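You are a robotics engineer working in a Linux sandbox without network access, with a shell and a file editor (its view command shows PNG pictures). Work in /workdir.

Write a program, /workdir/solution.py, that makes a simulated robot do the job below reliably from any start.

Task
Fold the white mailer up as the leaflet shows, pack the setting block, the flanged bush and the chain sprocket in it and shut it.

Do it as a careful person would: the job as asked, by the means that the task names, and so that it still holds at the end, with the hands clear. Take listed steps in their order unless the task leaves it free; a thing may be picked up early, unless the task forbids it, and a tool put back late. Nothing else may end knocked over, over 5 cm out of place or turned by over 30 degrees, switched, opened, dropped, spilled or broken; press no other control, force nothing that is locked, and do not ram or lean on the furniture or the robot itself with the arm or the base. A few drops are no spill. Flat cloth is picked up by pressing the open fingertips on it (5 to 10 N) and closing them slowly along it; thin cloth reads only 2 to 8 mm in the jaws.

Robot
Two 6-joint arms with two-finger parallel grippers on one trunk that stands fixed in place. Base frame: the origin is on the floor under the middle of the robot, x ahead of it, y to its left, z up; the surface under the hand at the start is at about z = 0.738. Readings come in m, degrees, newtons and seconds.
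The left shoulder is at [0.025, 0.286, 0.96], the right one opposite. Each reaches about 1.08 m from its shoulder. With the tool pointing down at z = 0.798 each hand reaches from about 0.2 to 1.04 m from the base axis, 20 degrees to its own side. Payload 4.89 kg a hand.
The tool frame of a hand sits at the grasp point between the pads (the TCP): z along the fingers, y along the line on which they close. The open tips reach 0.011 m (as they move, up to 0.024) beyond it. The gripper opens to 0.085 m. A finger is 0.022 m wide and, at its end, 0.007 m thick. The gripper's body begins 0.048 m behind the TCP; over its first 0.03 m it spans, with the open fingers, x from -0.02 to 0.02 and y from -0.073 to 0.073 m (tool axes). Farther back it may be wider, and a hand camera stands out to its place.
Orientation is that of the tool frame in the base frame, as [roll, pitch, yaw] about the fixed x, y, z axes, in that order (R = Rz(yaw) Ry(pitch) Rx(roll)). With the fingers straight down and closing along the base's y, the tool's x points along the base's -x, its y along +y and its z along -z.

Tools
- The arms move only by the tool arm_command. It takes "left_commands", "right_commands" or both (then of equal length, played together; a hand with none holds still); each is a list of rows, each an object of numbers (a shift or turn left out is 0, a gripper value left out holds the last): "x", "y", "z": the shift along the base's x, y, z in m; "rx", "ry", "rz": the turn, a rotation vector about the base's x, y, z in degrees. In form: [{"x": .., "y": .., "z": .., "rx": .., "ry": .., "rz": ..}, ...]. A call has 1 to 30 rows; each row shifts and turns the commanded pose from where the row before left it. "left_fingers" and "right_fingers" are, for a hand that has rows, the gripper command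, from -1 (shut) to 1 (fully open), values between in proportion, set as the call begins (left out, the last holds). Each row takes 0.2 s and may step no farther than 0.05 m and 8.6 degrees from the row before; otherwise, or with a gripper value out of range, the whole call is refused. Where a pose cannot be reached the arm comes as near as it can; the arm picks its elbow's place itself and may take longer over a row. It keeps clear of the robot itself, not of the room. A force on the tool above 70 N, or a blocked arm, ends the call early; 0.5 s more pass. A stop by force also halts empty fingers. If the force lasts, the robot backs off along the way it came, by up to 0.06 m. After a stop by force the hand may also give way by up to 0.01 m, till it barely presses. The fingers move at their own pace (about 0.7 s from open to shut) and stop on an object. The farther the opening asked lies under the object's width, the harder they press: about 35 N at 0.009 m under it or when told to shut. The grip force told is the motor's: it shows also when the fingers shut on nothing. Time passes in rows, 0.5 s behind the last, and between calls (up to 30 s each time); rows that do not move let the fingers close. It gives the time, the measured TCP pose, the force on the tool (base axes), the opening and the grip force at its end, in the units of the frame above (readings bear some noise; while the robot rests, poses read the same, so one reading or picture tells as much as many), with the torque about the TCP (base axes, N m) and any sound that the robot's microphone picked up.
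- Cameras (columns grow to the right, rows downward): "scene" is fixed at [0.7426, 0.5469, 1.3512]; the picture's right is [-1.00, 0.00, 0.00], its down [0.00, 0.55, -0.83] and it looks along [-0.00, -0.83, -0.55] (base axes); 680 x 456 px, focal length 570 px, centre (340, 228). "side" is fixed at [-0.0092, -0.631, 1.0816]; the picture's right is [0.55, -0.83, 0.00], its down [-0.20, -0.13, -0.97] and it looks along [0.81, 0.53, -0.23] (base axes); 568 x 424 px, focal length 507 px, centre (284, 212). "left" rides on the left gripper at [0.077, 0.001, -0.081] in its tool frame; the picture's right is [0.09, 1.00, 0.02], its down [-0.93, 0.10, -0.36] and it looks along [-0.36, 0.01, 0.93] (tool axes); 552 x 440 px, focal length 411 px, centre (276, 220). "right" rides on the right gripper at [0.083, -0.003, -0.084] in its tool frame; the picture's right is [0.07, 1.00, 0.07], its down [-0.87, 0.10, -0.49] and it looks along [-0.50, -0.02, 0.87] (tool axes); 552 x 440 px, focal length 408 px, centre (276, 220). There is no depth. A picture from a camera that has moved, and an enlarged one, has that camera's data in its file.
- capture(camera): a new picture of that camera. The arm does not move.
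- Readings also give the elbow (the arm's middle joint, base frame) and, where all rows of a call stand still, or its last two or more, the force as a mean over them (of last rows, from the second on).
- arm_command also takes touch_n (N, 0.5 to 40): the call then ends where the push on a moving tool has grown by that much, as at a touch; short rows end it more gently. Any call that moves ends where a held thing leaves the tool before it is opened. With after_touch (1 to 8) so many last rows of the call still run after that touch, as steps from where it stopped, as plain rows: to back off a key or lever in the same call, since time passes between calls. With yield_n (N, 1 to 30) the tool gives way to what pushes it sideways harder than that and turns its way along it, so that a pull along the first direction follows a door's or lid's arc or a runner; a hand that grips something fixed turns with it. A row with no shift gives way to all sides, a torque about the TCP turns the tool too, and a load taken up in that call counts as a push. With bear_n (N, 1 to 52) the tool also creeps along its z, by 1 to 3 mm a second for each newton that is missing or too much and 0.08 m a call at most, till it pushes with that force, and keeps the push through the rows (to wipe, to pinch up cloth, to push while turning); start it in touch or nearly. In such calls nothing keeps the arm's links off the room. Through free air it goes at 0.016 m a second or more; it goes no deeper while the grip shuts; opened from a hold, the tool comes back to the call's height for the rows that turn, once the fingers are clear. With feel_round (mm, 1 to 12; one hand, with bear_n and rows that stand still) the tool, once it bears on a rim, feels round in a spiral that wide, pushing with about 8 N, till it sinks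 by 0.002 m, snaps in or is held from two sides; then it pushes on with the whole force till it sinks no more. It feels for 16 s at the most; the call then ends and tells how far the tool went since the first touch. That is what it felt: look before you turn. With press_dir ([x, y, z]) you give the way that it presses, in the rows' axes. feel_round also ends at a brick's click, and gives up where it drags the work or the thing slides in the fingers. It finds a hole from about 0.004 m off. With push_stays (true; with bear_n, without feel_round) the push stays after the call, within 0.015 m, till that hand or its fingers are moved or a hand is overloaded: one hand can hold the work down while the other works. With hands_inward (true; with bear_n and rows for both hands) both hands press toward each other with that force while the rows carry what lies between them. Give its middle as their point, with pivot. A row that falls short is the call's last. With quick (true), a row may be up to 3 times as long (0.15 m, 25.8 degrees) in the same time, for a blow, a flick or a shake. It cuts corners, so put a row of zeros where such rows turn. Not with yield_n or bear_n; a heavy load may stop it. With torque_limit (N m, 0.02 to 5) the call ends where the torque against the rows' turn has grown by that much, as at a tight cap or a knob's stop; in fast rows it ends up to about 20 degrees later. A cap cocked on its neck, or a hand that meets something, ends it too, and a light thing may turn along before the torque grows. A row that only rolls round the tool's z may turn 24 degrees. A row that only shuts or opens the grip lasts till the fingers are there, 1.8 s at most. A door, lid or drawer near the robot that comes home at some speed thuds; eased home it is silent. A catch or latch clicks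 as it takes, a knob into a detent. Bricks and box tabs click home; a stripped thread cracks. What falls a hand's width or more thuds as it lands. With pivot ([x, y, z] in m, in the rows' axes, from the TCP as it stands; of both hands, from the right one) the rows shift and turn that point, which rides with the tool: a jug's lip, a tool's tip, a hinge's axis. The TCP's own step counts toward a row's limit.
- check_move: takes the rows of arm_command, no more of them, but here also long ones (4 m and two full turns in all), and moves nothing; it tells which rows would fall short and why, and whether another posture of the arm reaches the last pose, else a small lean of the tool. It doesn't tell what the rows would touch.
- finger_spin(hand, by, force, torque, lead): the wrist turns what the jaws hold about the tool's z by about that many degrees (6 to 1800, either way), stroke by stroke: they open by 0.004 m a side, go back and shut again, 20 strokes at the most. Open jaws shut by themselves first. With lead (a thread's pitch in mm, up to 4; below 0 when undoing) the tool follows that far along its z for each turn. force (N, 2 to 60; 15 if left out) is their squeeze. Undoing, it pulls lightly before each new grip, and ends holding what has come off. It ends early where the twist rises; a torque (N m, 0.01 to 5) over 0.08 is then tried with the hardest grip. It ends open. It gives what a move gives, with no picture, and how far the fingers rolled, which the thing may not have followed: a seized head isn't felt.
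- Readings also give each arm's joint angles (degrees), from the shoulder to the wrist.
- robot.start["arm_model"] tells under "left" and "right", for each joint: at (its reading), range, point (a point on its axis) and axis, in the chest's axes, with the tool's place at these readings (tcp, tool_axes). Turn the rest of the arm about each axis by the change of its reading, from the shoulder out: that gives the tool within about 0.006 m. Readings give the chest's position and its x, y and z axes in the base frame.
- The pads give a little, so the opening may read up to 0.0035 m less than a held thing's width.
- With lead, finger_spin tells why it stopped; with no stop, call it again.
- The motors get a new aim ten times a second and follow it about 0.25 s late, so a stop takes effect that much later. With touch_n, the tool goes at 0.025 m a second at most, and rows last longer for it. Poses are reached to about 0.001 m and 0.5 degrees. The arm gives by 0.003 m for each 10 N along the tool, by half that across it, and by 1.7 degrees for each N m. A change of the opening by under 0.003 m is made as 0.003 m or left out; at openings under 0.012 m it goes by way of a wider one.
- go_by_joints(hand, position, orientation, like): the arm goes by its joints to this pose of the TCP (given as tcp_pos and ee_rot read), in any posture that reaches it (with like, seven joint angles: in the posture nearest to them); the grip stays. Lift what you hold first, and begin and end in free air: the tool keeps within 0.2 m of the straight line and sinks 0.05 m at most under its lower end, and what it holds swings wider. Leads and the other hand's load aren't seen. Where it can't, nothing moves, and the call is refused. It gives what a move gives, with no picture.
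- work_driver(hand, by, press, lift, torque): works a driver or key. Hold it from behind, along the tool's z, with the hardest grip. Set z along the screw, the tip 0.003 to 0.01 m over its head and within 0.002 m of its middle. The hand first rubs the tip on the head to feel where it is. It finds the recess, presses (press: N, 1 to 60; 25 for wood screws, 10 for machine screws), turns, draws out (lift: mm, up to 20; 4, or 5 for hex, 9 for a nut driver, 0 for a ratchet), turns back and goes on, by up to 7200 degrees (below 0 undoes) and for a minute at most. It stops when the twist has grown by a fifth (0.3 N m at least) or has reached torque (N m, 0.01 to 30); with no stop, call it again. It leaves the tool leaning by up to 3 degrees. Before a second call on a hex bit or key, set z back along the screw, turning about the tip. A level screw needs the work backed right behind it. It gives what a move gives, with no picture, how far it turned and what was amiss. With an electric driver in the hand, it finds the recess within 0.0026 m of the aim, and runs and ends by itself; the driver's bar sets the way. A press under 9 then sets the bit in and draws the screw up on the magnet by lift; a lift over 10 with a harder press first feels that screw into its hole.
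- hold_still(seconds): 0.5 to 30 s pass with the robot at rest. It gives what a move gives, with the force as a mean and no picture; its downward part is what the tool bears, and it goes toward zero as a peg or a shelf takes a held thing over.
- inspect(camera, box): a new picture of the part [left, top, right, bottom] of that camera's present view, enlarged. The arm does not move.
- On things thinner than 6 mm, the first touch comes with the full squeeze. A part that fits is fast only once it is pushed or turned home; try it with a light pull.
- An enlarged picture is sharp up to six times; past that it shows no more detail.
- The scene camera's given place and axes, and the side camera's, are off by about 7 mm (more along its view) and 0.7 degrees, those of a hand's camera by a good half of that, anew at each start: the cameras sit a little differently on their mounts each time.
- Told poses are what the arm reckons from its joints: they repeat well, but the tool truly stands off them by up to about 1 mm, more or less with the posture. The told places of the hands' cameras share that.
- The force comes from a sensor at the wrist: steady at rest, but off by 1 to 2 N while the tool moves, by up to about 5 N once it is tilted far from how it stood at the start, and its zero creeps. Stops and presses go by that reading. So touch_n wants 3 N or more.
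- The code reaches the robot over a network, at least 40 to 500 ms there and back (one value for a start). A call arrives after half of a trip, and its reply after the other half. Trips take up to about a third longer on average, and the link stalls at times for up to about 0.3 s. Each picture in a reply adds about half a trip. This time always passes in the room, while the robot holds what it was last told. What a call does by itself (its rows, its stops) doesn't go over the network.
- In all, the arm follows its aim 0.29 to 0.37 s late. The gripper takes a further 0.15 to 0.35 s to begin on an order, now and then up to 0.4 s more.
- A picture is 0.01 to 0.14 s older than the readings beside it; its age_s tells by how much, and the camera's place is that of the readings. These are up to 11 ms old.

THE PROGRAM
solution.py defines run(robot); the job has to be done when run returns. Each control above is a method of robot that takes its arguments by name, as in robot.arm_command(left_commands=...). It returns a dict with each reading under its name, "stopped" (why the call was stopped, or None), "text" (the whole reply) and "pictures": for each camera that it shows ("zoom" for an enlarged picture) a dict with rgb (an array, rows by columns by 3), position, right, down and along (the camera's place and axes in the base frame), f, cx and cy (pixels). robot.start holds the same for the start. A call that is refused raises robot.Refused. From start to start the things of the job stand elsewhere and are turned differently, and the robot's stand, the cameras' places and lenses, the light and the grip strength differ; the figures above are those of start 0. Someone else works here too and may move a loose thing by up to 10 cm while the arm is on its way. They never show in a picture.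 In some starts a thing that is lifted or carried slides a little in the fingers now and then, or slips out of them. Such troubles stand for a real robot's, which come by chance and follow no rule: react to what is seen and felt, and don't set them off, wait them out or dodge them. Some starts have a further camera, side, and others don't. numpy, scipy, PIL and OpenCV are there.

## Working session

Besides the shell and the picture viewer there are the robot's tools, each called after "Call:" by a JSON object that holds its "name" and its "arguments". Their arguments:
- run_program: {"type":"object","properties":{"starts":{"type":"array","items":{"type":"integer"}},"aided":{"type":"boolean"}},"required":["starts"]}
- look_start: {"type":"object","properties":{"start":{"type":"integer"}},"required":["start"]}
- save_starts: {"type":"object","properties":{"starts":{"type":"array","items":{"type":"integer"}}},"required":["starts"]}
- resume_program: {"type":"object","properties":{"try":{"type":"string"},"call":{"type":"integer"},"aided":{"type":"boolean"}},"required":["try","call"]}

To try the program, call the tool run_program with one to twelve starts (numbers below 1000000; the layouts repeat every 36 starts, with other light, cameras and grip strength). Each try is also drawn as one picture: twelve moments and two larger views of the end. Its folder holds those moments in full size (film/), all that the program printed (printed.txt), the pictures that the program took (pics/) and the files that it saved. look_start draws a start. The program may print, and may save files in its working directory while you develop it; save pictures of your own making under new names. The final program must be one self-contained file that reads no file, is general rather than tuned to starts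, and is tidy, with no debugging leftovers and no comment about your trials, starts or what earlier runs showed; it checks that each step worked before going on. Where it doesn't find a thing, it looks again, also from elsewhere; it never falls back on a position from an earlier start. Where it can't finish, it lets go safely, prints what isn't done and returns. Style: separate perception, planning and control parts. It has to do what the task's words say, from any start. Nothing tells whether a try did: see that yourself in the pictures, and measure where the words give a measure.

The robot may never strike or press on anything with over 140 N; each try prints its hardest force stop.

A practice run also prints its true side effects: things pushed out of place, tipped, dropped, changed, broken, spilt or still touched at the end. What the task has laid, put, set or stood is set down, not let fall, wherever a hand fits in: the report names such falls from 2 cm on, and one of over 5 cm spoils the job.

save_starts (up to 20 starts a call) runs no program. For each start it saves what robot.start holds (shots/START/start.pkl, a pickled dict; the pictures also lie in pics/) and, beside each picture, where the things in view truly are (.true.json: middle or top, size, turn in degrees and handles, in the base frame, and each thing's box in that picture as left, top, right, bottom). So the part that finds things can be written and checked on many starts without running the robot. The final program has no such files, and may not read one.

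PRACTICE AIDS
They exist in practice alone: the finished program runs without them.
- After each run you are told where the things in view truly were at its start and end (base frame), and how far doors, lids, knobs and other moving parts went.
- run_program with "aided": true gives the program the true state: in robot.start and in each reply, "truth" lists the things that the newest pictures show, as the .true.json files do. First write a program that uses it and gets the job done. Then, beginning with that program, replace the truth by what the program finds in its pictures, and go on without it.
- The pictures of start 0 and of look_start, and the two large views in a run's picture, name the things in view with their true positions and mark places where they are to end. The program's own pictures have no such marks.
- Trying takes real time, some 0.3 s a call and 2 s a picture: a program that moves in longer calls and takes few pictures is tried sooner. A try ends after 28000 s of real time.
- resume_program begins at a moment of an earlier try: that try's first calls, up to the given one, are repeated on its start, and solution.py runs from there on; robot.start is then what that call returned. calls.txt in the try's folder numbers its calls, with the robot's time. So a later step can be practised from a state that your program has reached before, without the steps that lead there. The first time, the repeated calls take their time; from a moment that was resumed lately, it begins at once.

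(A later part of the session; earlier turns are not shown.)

View /workdir/w/a.png

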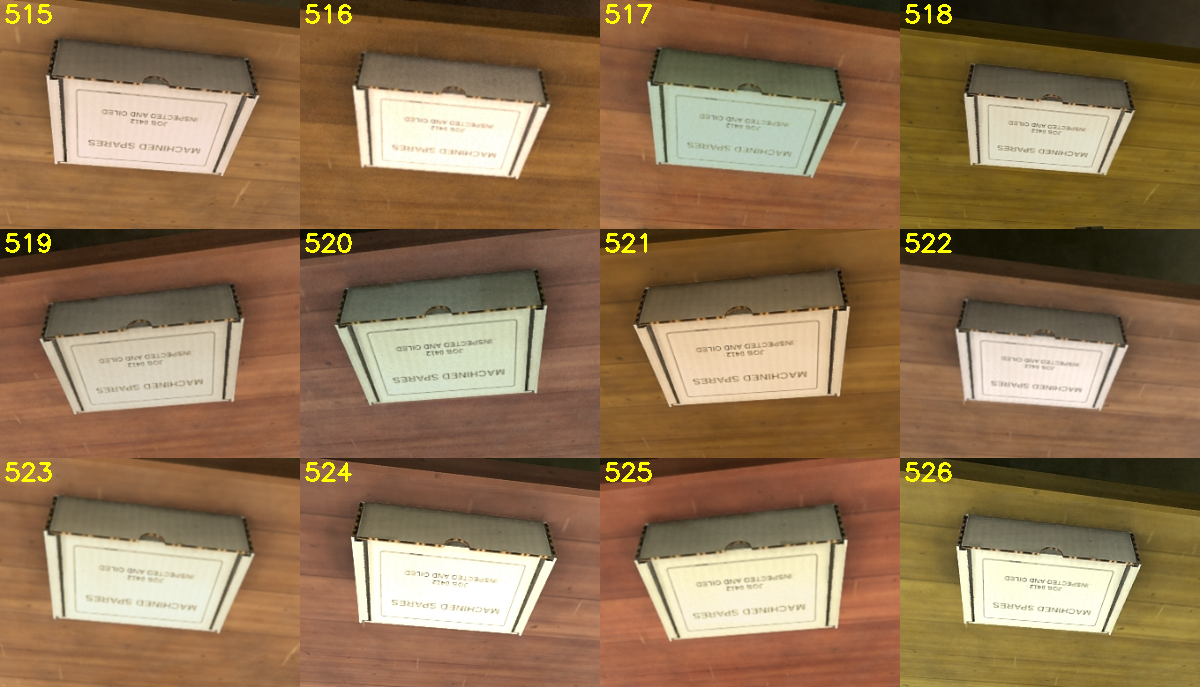

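View /workdir/runs/083_start524/film.png

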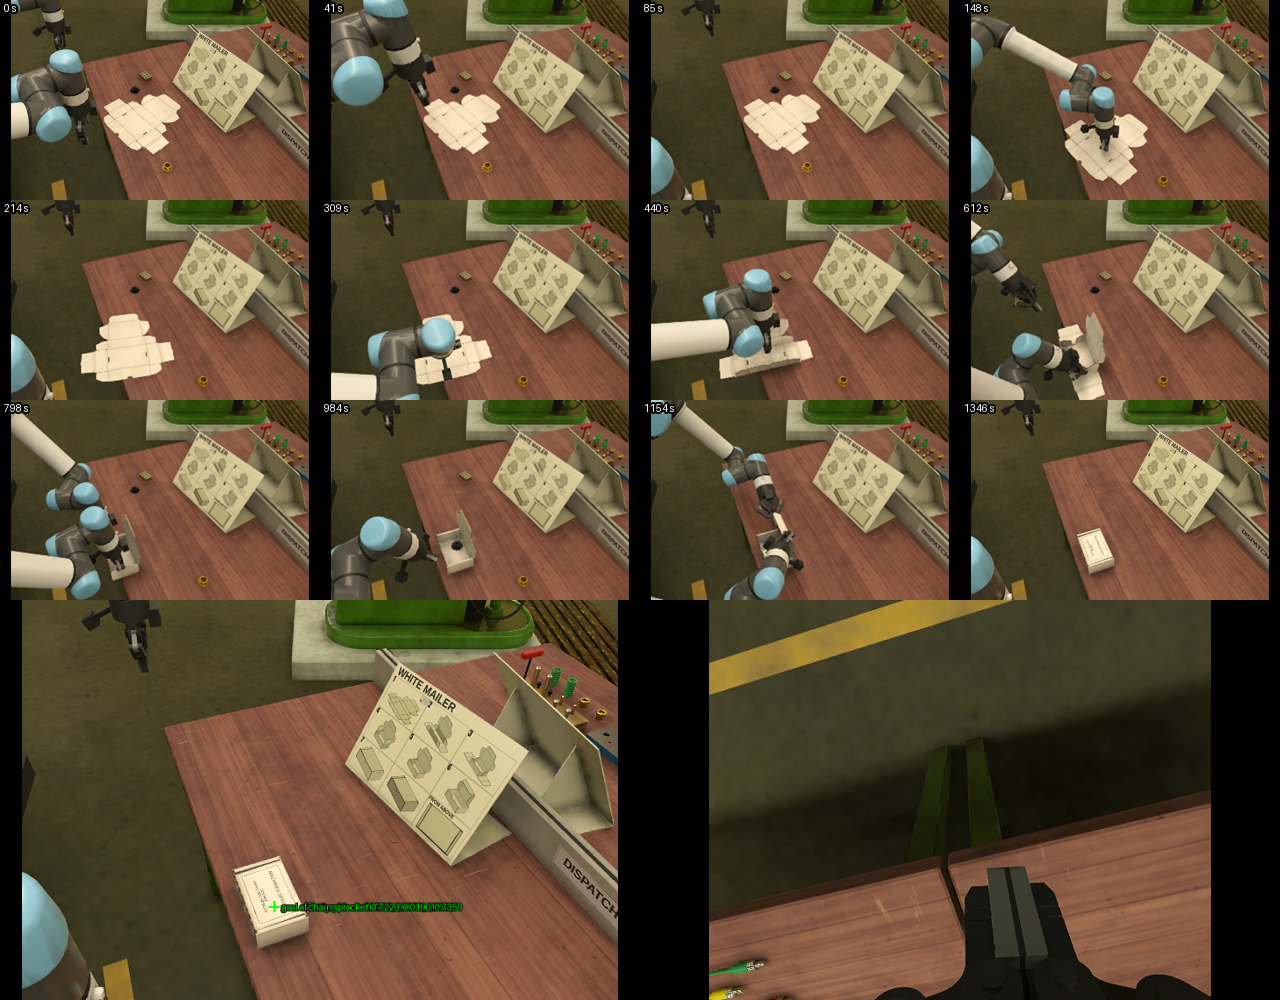

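```bash
cd /workdir && grep -n "slipped" solution.py; n=$(grep -n "slipped out of the fingers" solution.py | head -1 | cut -d: -f1); sed -n "$((n-130)),$((n+25))p" solution.py; head -3 runs/083_start524/calls.txt | cut -c1-300; ls runs/083_start524
```

```text
1607:        print(f"The {part.name} slipped out of the fingers and is looked for again.")
        point = apply(self.mailer.frame, (0, 20, CARD))
        hand = self.rig.on(-point[1])
        hand.travel(tool(point + 12 * Z, -Z, -X), self.above(90), 0)
        hand.press(5, 14)
        error = hand.pose[2, 3] - point[2]
        hand.lift(90)
        if abs(error) > 12:
            raise Trouble("the blank is not felt where it is seen")
        return Mailer(raised(self.mailer.frame, error))

    def survey(self):
        for _ in range(3):
            views = self.survey_pictures()
            if (self.calibrate(views, Mailer(find_blank(views, BENCH_HEIGHT)), {"z": 10})
                    and self.calibrate(views, self.feel_blank(), {})):
                break
        else:
            raise Trouble("the flat mailer is not seen")
        self.bench = Bench(views, self.mailer.frame)
        for part in self.parts:
            part.find(views, self.bench, self.parts)
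        for part in self.parts:
            self.locate(part)

    def observe(self, hand, viewpoints, creases=(), cases=({},)):
        """Look at the mailer and refit it, with the named creases free.

        Each case gives angles that some creases may have now; the one that suits best is kept.
        """
        doubts = {**PLACE, **{name: 8 for name in creases}}
        guesses = [Mailer(self.mailer.frame, {**self.mailer.folds, **case}) for case in cases]
        for farther in (0, 55):
            views = [hand.look(raised(backed(place, farther), farther)) for place in viewpoints]
            fits = []
            for reach, yaw_reach, enough in ((9, 4, SURE), (120, 30, AGREED)):
                fits += [fit_mailer(views, search_mailer(views, guess, reach, yaw_reach), doubts)
                         for guess in guesses]
                found = max(fits, key=lambda fit: fit.evidence)
                if found.agreement > enough:
                    self.mailer = found
                    return found.folds
        raise Trouble("the mailer is not seen as it should be")

    def viewpoints(self, hand, eyes, target):
        """Poses that show a point from the eyes; all are given as if on the mailer's right."""
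        target, *eyes = apply(self.mailer.frame, np.array([target, *eyes]) * (hand.side, 1, 1))
        return [viewing_pose(hand.camera, eye, target) for eye in eyes]

    def observe_blank(self):
        middle = apply(self.mailer.frame, BALANCE)
        hand = self.rig.on(-middle[1])
        self.rest(hand.other)
        try:
            self.observe(hand, [overlook(hand, middle, 420)])
        except Trouble:
            views = self.survey_pictures()
            if not self.calibrate(views, Mailer(find_blank(views, self.above(0))), {}):
                raise

    def observe_from(self, side, creases=(), cases=({},)):
        hand = self.rig.on(side)
        viewpoints = self.viewpoints(hand, [(200, -190, 250), (270, -5, 240)], (70, -10, 30))
        return self.observe(hand, viewpoints, ("front", "back", *creases), cases)

    def look_for(self, part, distance=320, reach=110, strictness=1.0):
        hand = self.rig.on(-part.place[1])
        self.rest(hand.other)
        hand.travel(overlook(hand, part.place, distance), self.clear_height(), 0)
        return part.find([hand.picture()], self.bench, self.parts, reach, strictness)

    def locate(self, part):
        """Find a part from close by: where it last was, or else on a sweep over the bench."""
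        last = [] if part.frame is None else [part.frame]
        if last and self.look_for(part):
            return
        for frame in last + [self.bench.frame @ shift(x, y, 0) for x, y in SWEEP]:
            part.frame = frame
            if self.look_for(part, 390, 250, 0.7) and self.look_for(part):
                return
        raise Trouble(f"the {part.name} is not found")

    # ---- moving parts ----------------------------------------------------------------

    def clear_height(self):
        return self.above(240 if self.mailer.folds.get("back") else 100)

    def others(self, part):
        return [other for other in self.parts if other is not part]

    def approach(self, part, grasp):
        """Close in on the part, looking twice; False if it is no longer where it was."""
        hand = grasp.hand
        for reach, distance in ((110, 45), (20, 25)):
            before = part.frame
            if not part.find([hand.picture()], self.bench, self.parts, reach):
                self.locate(part)
                return False
            turned = wrap(yaw_of(part.frame) - yaw_of(before), 180)
            if np.linalg.norm(part.place - before[:3, 3]) > 8 or abs(turned) > 10:
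                return False
            grasp.yaw += turned
            hand.fly(backed(grasp.at(part.place), distance))
        return True

    def take(self, part, grasp):
        hand = grasp.hand
        self.rest(hand.other)
        hand.travel(backed(grasp.at(part.place), 110), self.clear_height(), grasp.opening)
        if not (part.packed or self.approach(part, grasp)):
            return False
        if not hand.move(grasp.at(part.place), touch_n=8):
            if abs(hand.grip(0) - grasp.width) < 7:
                hand.loaded = True
                return True
            hand.grip(grasp.opening)
        hand.move(backed(hand.aim, 60))
        return False

    def set_down(self, grasp, place, yaw, height):
        hand, seated = grasp.hand, grasp.at(place, yaw)
        hand.move(raised(seated, 24))
        hand.settle()
        if hand.opening < grasp.width - 12:
            raise Slipped("the fingers are empty")
        hand.move(raised(seated, -3), touch_n=3, step=3.0)
        hand.loaded = False
        hand.grip(hand.opening + 7)
        hand.move(raised(seated, height))

    def lose(self, part, hand):
        print(f"The {part.name} slipped out of the fingers and is looked for again.")
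        hand.loaded = False
        part.frame = level(*hand.pose[:2, 3], self.above(0), 0)
        hand.lift(40)
        self.locate(part)

    def park(self, part, box, needed, box_stands=False):
        """Set a part down out of the way, where it can be taken for packing."""
        scene = self.hands, self.others(part), self.bench
        grasp = plan_grasp(part, part.frame, *scene, box if box_stands else None)
        parking = grasp and plan_parking(part, grasp, *scene, box, box_stands, needed)
        if not parking:
            return False
        if self.take(part, grasp):
            frame, yaw = parking
            try:
                grasp.hand.move(raised(grasp.hand.aim, OVER_PARTS))
                grasp.hand.fly(raised(grasp.at(frame[:3, 3], yaw), OVER_PARTS))
                self.set_down(grasp, frame[:3, 3], yaw, 60)
                part.frame = frame
                self.locate(part)
            except Slipped:
                self.lose(part, grasp.hand)
        return True

    def clear_way(self, strokes):
1 3.4 s arm_command
2 5.4 s arm_command
3 7.4 s arm_command
calls.txt
film
film.png
pics
printed.txt
solution.py
```

```bash
cd /workdir && sed -n 1632,1720p solution.py; grep -n "Slipped" solution.py; awk '$2>850 && $2<1090' runs/083_start524/calls.txt | cut -c1-160 | grep -v "s arm_command$" | head -60; ls runs/083_start524/pics | grep png | tr '\n' ' '
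```

```text
    def clear_way(self, strokes):
        """Park one part that is in the way or would be hard to take later; False if none is."""
        box = station(self.bench, self.mailer.frame, PACKING_DEPTH)
        needed = keep_clear(self.bench, strokes)
        in_way = [part for part in self.parts if needed(part.place) > -part.radius - 12]
        awkward = [part for part in self.parts if part not in in_way and not plan_grasp(
            part, part.frame, self.hands, self.others(part), self.bench, box, True, 2)]
        if any(self.park(part, box, needed) for part in in_way + awkward):
            return True
        if in_way:
            raise Trouble(f"the {in_way[0].name} cannot be moved out of the way")
        return False

    # ---- folding the tray ------------------------------------------------------------

    def stroke(self, count, frames):
        """Slide the blank through the frames under one or two fingertips."""
        if count == 1:
            spots = {self.rig.on(-apply(frames[0], BALANCE)[1]): BALANCE}
        else:
            spots = {hand: turning_spot(self.bench, frames, hand.side) for hand in self.hands}
        paths = {hand: fingertip_path(hand, frames, spot) for hand, spot in spots.items()}
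        self.rest(*self.hands)
        for hand, path in paths.items():
            hand.travel(raised(path[0], 4), self.above(60), 0)
        self.rig.move({hand: [hand.aim] * 4 for hand in paths}, bear_n=10, press_dir=[0, 0, -1])
        self.rig.move({hand: [raised(p, 4) for p in path[1:]] for hand, path in paths.items()},
                      step=12.0, bear_n=10, press_dir=[0, 0, -1])
        for hand in paths:
            hand.aim = hand.pose
        self.rig.move({hand: [raised(hand.aim, 70)] for hand in paths})
        self.mailer.frame = frames[-1]

    def slide_blank(self):
        self.side = overhanging_side(self.bench)
        for _ in range(20):
            self.observe_blank()
            goal = walls_station(self.bench, self.mailer.frame, self.side)
            off = inverse(goal) @ self.mailer.frame
            if abs(off[0, 3]) < 4 and abs(off[1, 3]) < 20 and abs(yaw_of(off)) < 2:
                if self.calibrate_closely():
                    return
            else:
                strokes = plan_strokes(self.bench, self.mailer.frame, goal)
                if not self.clear_way(strokes):
                    self.stroke(*strokes[0])
        raise Trouble("the blank does not stay at the bench's edge")

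    def calibrate_closely(self):
        middle = apply(self.mailer.frame, (0, 20, CARD))
        views = self.pictures_from(lambda side: [
            (middle + self.bench.frame[:3, :3] @ (side * x, y, z), middle)
            for x, y, z in ((270, -20, 250), (30, -220, 320), (30, -40, 270), (-110, -15, 400))])
        return self.calibrate(views, self.feel_blank(), {})

    def raise_wall(self, end, start):
        """Bend the wall well past upright and hold it there, so that it springs back to upright."""
        hand = self.rig.on(self.side * end)

        def holding(first, last):
            return self.along(wall_grip(self.side, end, angle) for angle in steps(first, last, 6))

        grip = holding(start, start)[0]
        self.rest(*self.hands)
        hand.swing(raised(backed(grip, 20), 150), True)
        hand.move(raised(backed(grip, 70), 40), backed(grip, 70), opening=34)
        hand.settle()
        hand.move(grip)
        if hand.grip(0) > 1:
            hand.move(*holding(start, WALL_OVERBEND))
            self.rig.wait(CREASE_SETS_IN)
            hand.move(*holding(WALL_OVERBEND, 88))
        hand.grip(30)
        hand.move(backed(hand.aim, 70), self.shifted(backed(hand.aim, 70), 0, end * 70, 150))
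        hand.swing(rest_pose(hand.side), False)

    def raise_walls(self):
        hand = self.rig.on(-self.side)
        for _ in range(5):
            cases = [{"front": front, "back": back} for front, back in ((0, 0), (81, 0), (81, 81))]
            viewpoints = self.viewpoints(hand, [(-110, -200, 280), (-10, -230, 250)], (0, 0, 30))
            folds = self.observe(hand, viewpoints, ("front", "back"), cases)
            low = [end for end in (-1, 1) if folds[WALLS[end]] < 70]
            if not low:
                return
            self.raise_wall(low[0], folds[WALLS[low[0]]] * (folds[WALLS[low[0]]] > 15))
        raise Trouble("a wall does not stay up")

    def turn_to_front(self):
28:class Slipped(Trouble):
1261:                raise Slipped(why)
1600:            raise Slipped("the fingers are empty")
1628:            except Slipped:
1929:            except Slipped:
362 855.2 s capture
364 858.3 s capture
366 862.1 s capture
370 870.4 s capture
372 872.7 s capture
382 889.0 s capture
384 892.1 s capture
386 895.9 s capture
390 903.6 s capture
392 905.9 s capture
394 908.9 s capture
396 912.7 s capture
400 920.4 s capture
402 922.7 s capture
411 936.4 s capture
413 939.9 s capture
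415 943.7 s capture
419 951.4 s capture
421 953.6 s capture
435 977.3 s capture
438 984.3 s capture
440 988.1 s capture
444 996.4 s capture
446 998.8 s capture
460 1023.3 s capture
463 1030.8 s capture
465 1034.6 s capture
469 1044.5 s capture
471 1047.4 s capture
485 1073.4 s capture
488 1082.9 s capture
490 1086.3 s capture
000_left.png 000_right.png 000_scene.png 000_side.png 005_left.png 008_left.png 011_left.png 013_left.png 016_left.png 020_right.png 022_right.png 025_right.png 027_right.png 030_right.png 041_left.png 045_right.png 049_left.png 052_left.png 056_right.png 058_right.png 074_right.png 078_left.png 088_left.png 102_left.png 115_left.png 128_left.png 132_left.png 134_left.png 136_left.png 139_left.png 142_right.png 145_right.png 147_right.png 149_right.png 157_right.png 159_right.png 179_right.png 182_right.png 200_right.png 202_right.png 211_right.png 213_right.png 219_left.png 221_left.png 238_left.png 241_left.png 249_right.png 251_right.png 269_right.png 271_right.png 281_left.png 283_left.png 293_left.png 295_left.png 328_left.png 330_left.png 345_right.png 347_right.png 376_right.png 378_right.png 393_left.png 395_left.png 399_left.png 401_left.png 412_left.png 414_left.png 416_left.png 420_left.png 422_left.png 433_left.png 435_left.png 437_left.png 441_left.png 443_left.png 445_left.png 447_left.png 451_left.png 453_left.png 463_left.png 465_left.png 467_left.png 471_left.png 473_left.png 487_left.png 491_right.png 493_right.png 497_right.png 499_right.png 513_right.png 516_left.png 518_left.png 523_left.png 525_left.png 539_left.png 542_right.png 544_right.png 546_right.png 559_right.png 561_right.png 563_right.png 577_right.png 579_right.png 581_right.png 595_right.png 597_right.png 599_right.png 611_right.png 613_right.png 615_right.png 623_right.png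 625_right.png 627_right.png 
```

```bash
cd /workdir && sed -n 1895,1965p solution.py; sed -n 1245,1270p solution.py; python - <<'E'
from PIL import Image, ImageDraw
names="393 395 399 401 412 414 416 420 422 433 435 437 441 443 445 447 451 453 463 465 467 471 473 487".split()
W,H=220,175
im=Image.new('RGB',(W*6,H*4))
for i,n in enumerate(names):
    p=Image.open(f'runs/083_start524/pics/{n}_left.png').convert('RGB').resize((W,H))
    ImageDraw.Draw(p).text((3,3),n,fill=(255,255,0))
    im.paste(p,(i%6*W,i//6*H))
im.save('w/b.png')
E
```

```text
        hand.move(raised(hand.aim, OVER_PARTS))
        if part.packed:
            hand.move(over(x, y, OVER_PARTS), step=8.0)
        else:
            if abs(across) < ROUND_WINGS and depth > 0:
                hand.fly(over(hand.side * ROUND_WINGS, depth, OVER_PARTS))
            hand.fly(over(hand.side * ROUND_WINGS, y - grasp.lean, OVER_PARTS))
            hand.move(over(hand.side * 150, y - grasp.lean, OVER_WALLS),
                      over(x, y - grasp.lean, OVER_WALLS), over(x, y, OVER_WALLS - 10))
        self.set_down(grasp, apply(self.mailer.frame, (x, y, CARD)), yaw, OVER_WALLS)
        hand.move(over(x, y - grasp.lean - 10, 110))
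        part.frame = self.at(shift(x, y, 0))

    def look_into_box(self, part, hand):
        view = hand.look(*self.viewpoints(hand, [(20, -110, 300)], (0, 0, 20)))
        if not part.find([view], self.bench, self.parts, 50, strictness=0.7):
            self.locate(part)

    def try_packing(self, part):
        """Bring the part to its seat, from the bench or from within the box; True once done."""
        side = 1 if apply(inverse(self.mailer.frame), part.place)[0] > 0 else -1
        self.rest(self.rig.on(-side))
        self.observe_from(side, ["lid"])
        box, others = self.mailer.frame, self.others(part)
        grasp = plan_grasp(part, part.frame, self.hands, others, self.bench, box, True, -3)
        if grasp is None and part.packed:
            return True
        if grasp is None:
            self.park(part, box, keep_clear(self.bench, []), box_stands=True)
        elif self.take(part, grasp):
            try:
                self.carry_in(part, grasp)
                self.look_into_box(part, grasp.hand)
            except Slipped:
                self.lose(part, grasp.hand)
        elif part.packed:
            self.look_into_box(part, grasp.hand)
        part.packed = in_box(box, part.place)
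        return on_seat(box, part)

    def pack(self):
        for part in self.parts:
            if not (any(self.try_packing(part) for _ in range(8)) or part.packed):
                raise Trouble(f"the {part.name} could not be packed")

    def pinch(self, hand, grip):
        hand.fly(backed(self.at(grip), 80), 34)
        hand.fly(self.at(grip))
        if hand.grip(0) < 1:
            raise Trouble("the lid is not between the fingers")

    def let_go(self, hand):
        hand.grip(30)
        hand.move(backed(hand.aim, 90))

    def bend_flap(self, hand):
        self.pinch(hand.other, lid_grip(-hand.side))
        ready = flap_push(hand.side, 0, 15)
        hand.fly(self.at(shift(hand.side * 110, 0, 0) @ ready), 0)
        angles = [*steps(0, FLAP_BEND, 10), 100, 80, 60, 50]
        hand.move(*self.along([ready] + [flap_push(hand.side, angle) for angle in angles]))
        hand.move(backed(hand.aim, 70))
        self.let_go(hand.other)

    def fold_wing(self, hand):
        side, folds = hand.side, self.mailer.folds
        self.pinch(hand.other, flap_grip(-side, folds["flap"]))
        ready = wing_push(side, 0, 15)
        hand.fly(self.at(shift(side * 60, 0, 20) @ ready), 0)
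        hand.move(*self.along([ready] + [wing_push(side, a) for a in steps(0, WING_OVERBEND, 11)]))
            rows += [[between(a, b, (k + 1) / count) for a, b in zip(last, goal)]
                     for k in range(count)]
            last = goal
        for hand, opening in (openings or {}).items():
            options[hand.name + "_fingers"] = float(np.clip(opening / 42.5 - 1, -1, 1))
        for first in range(0, len(rows), 30):
            batch = rows[first:first + 30]
            commands = {hand.name + "_commands": [hand.row_to(row[k]) for row in batch]
                        for k, hand in enumerate(hands)}
            reply = self.call("arm_command", **commands, **options)
            if not reply["stopped"] and "out of reach" not in reply["text"]:
                continue
            for hand in hands:
                hand.aim = hand.pose
            why = reply["stopped"] or "a pose is out of reach"
            if "left the tool" in why and any(hand.loaded for hand in hands):
                raise Slipped(why)
            if "force on the tool changed" in why:
                return True
            gaps = [np.linalg.norm(difference(hands[0].aim, row[0])) for row in batch]
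            rest = dict(zip(hands, zip(*rows[first + int(np.argmin(gaps)):])))
            if "left the tool" in why:
                return self.move(rest, None, step, turn_step, wary, **options)
            if wary or "passed its limit" not in why:
                raise Trouble(why)
            if {"touch_n", "bear_n"} & options.keys():
```

View /workdir/w/b.png

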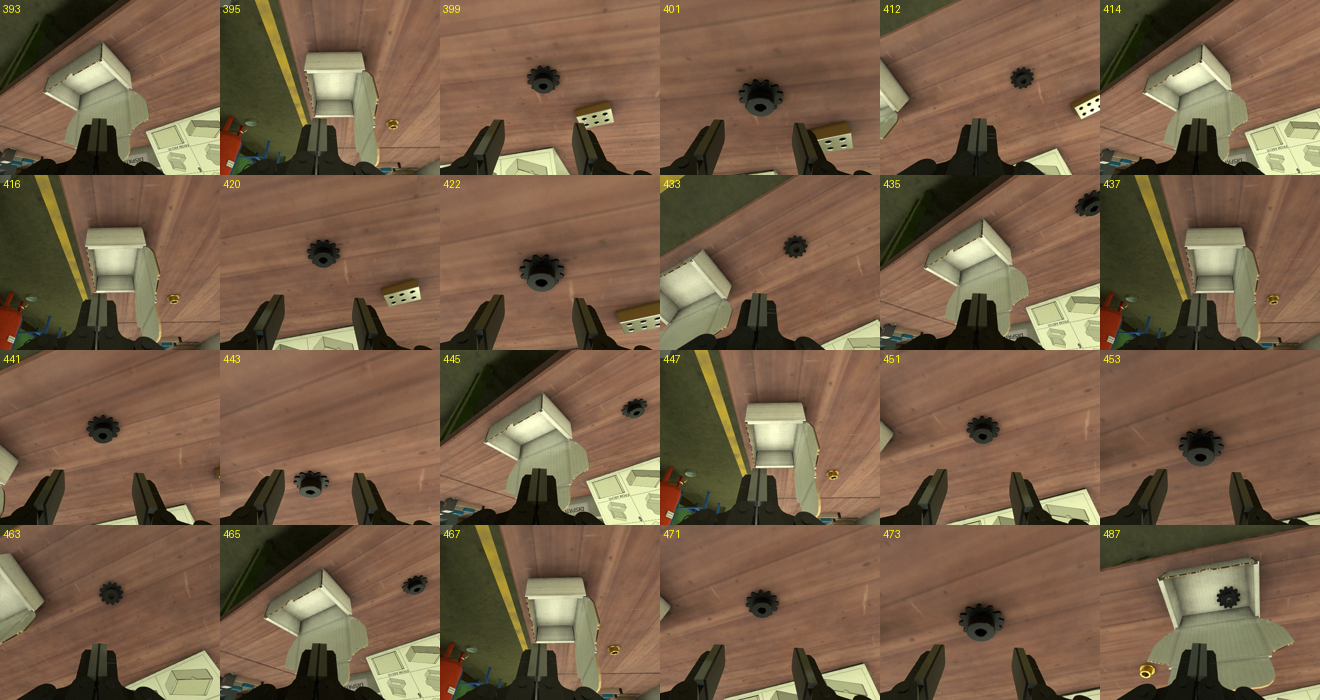

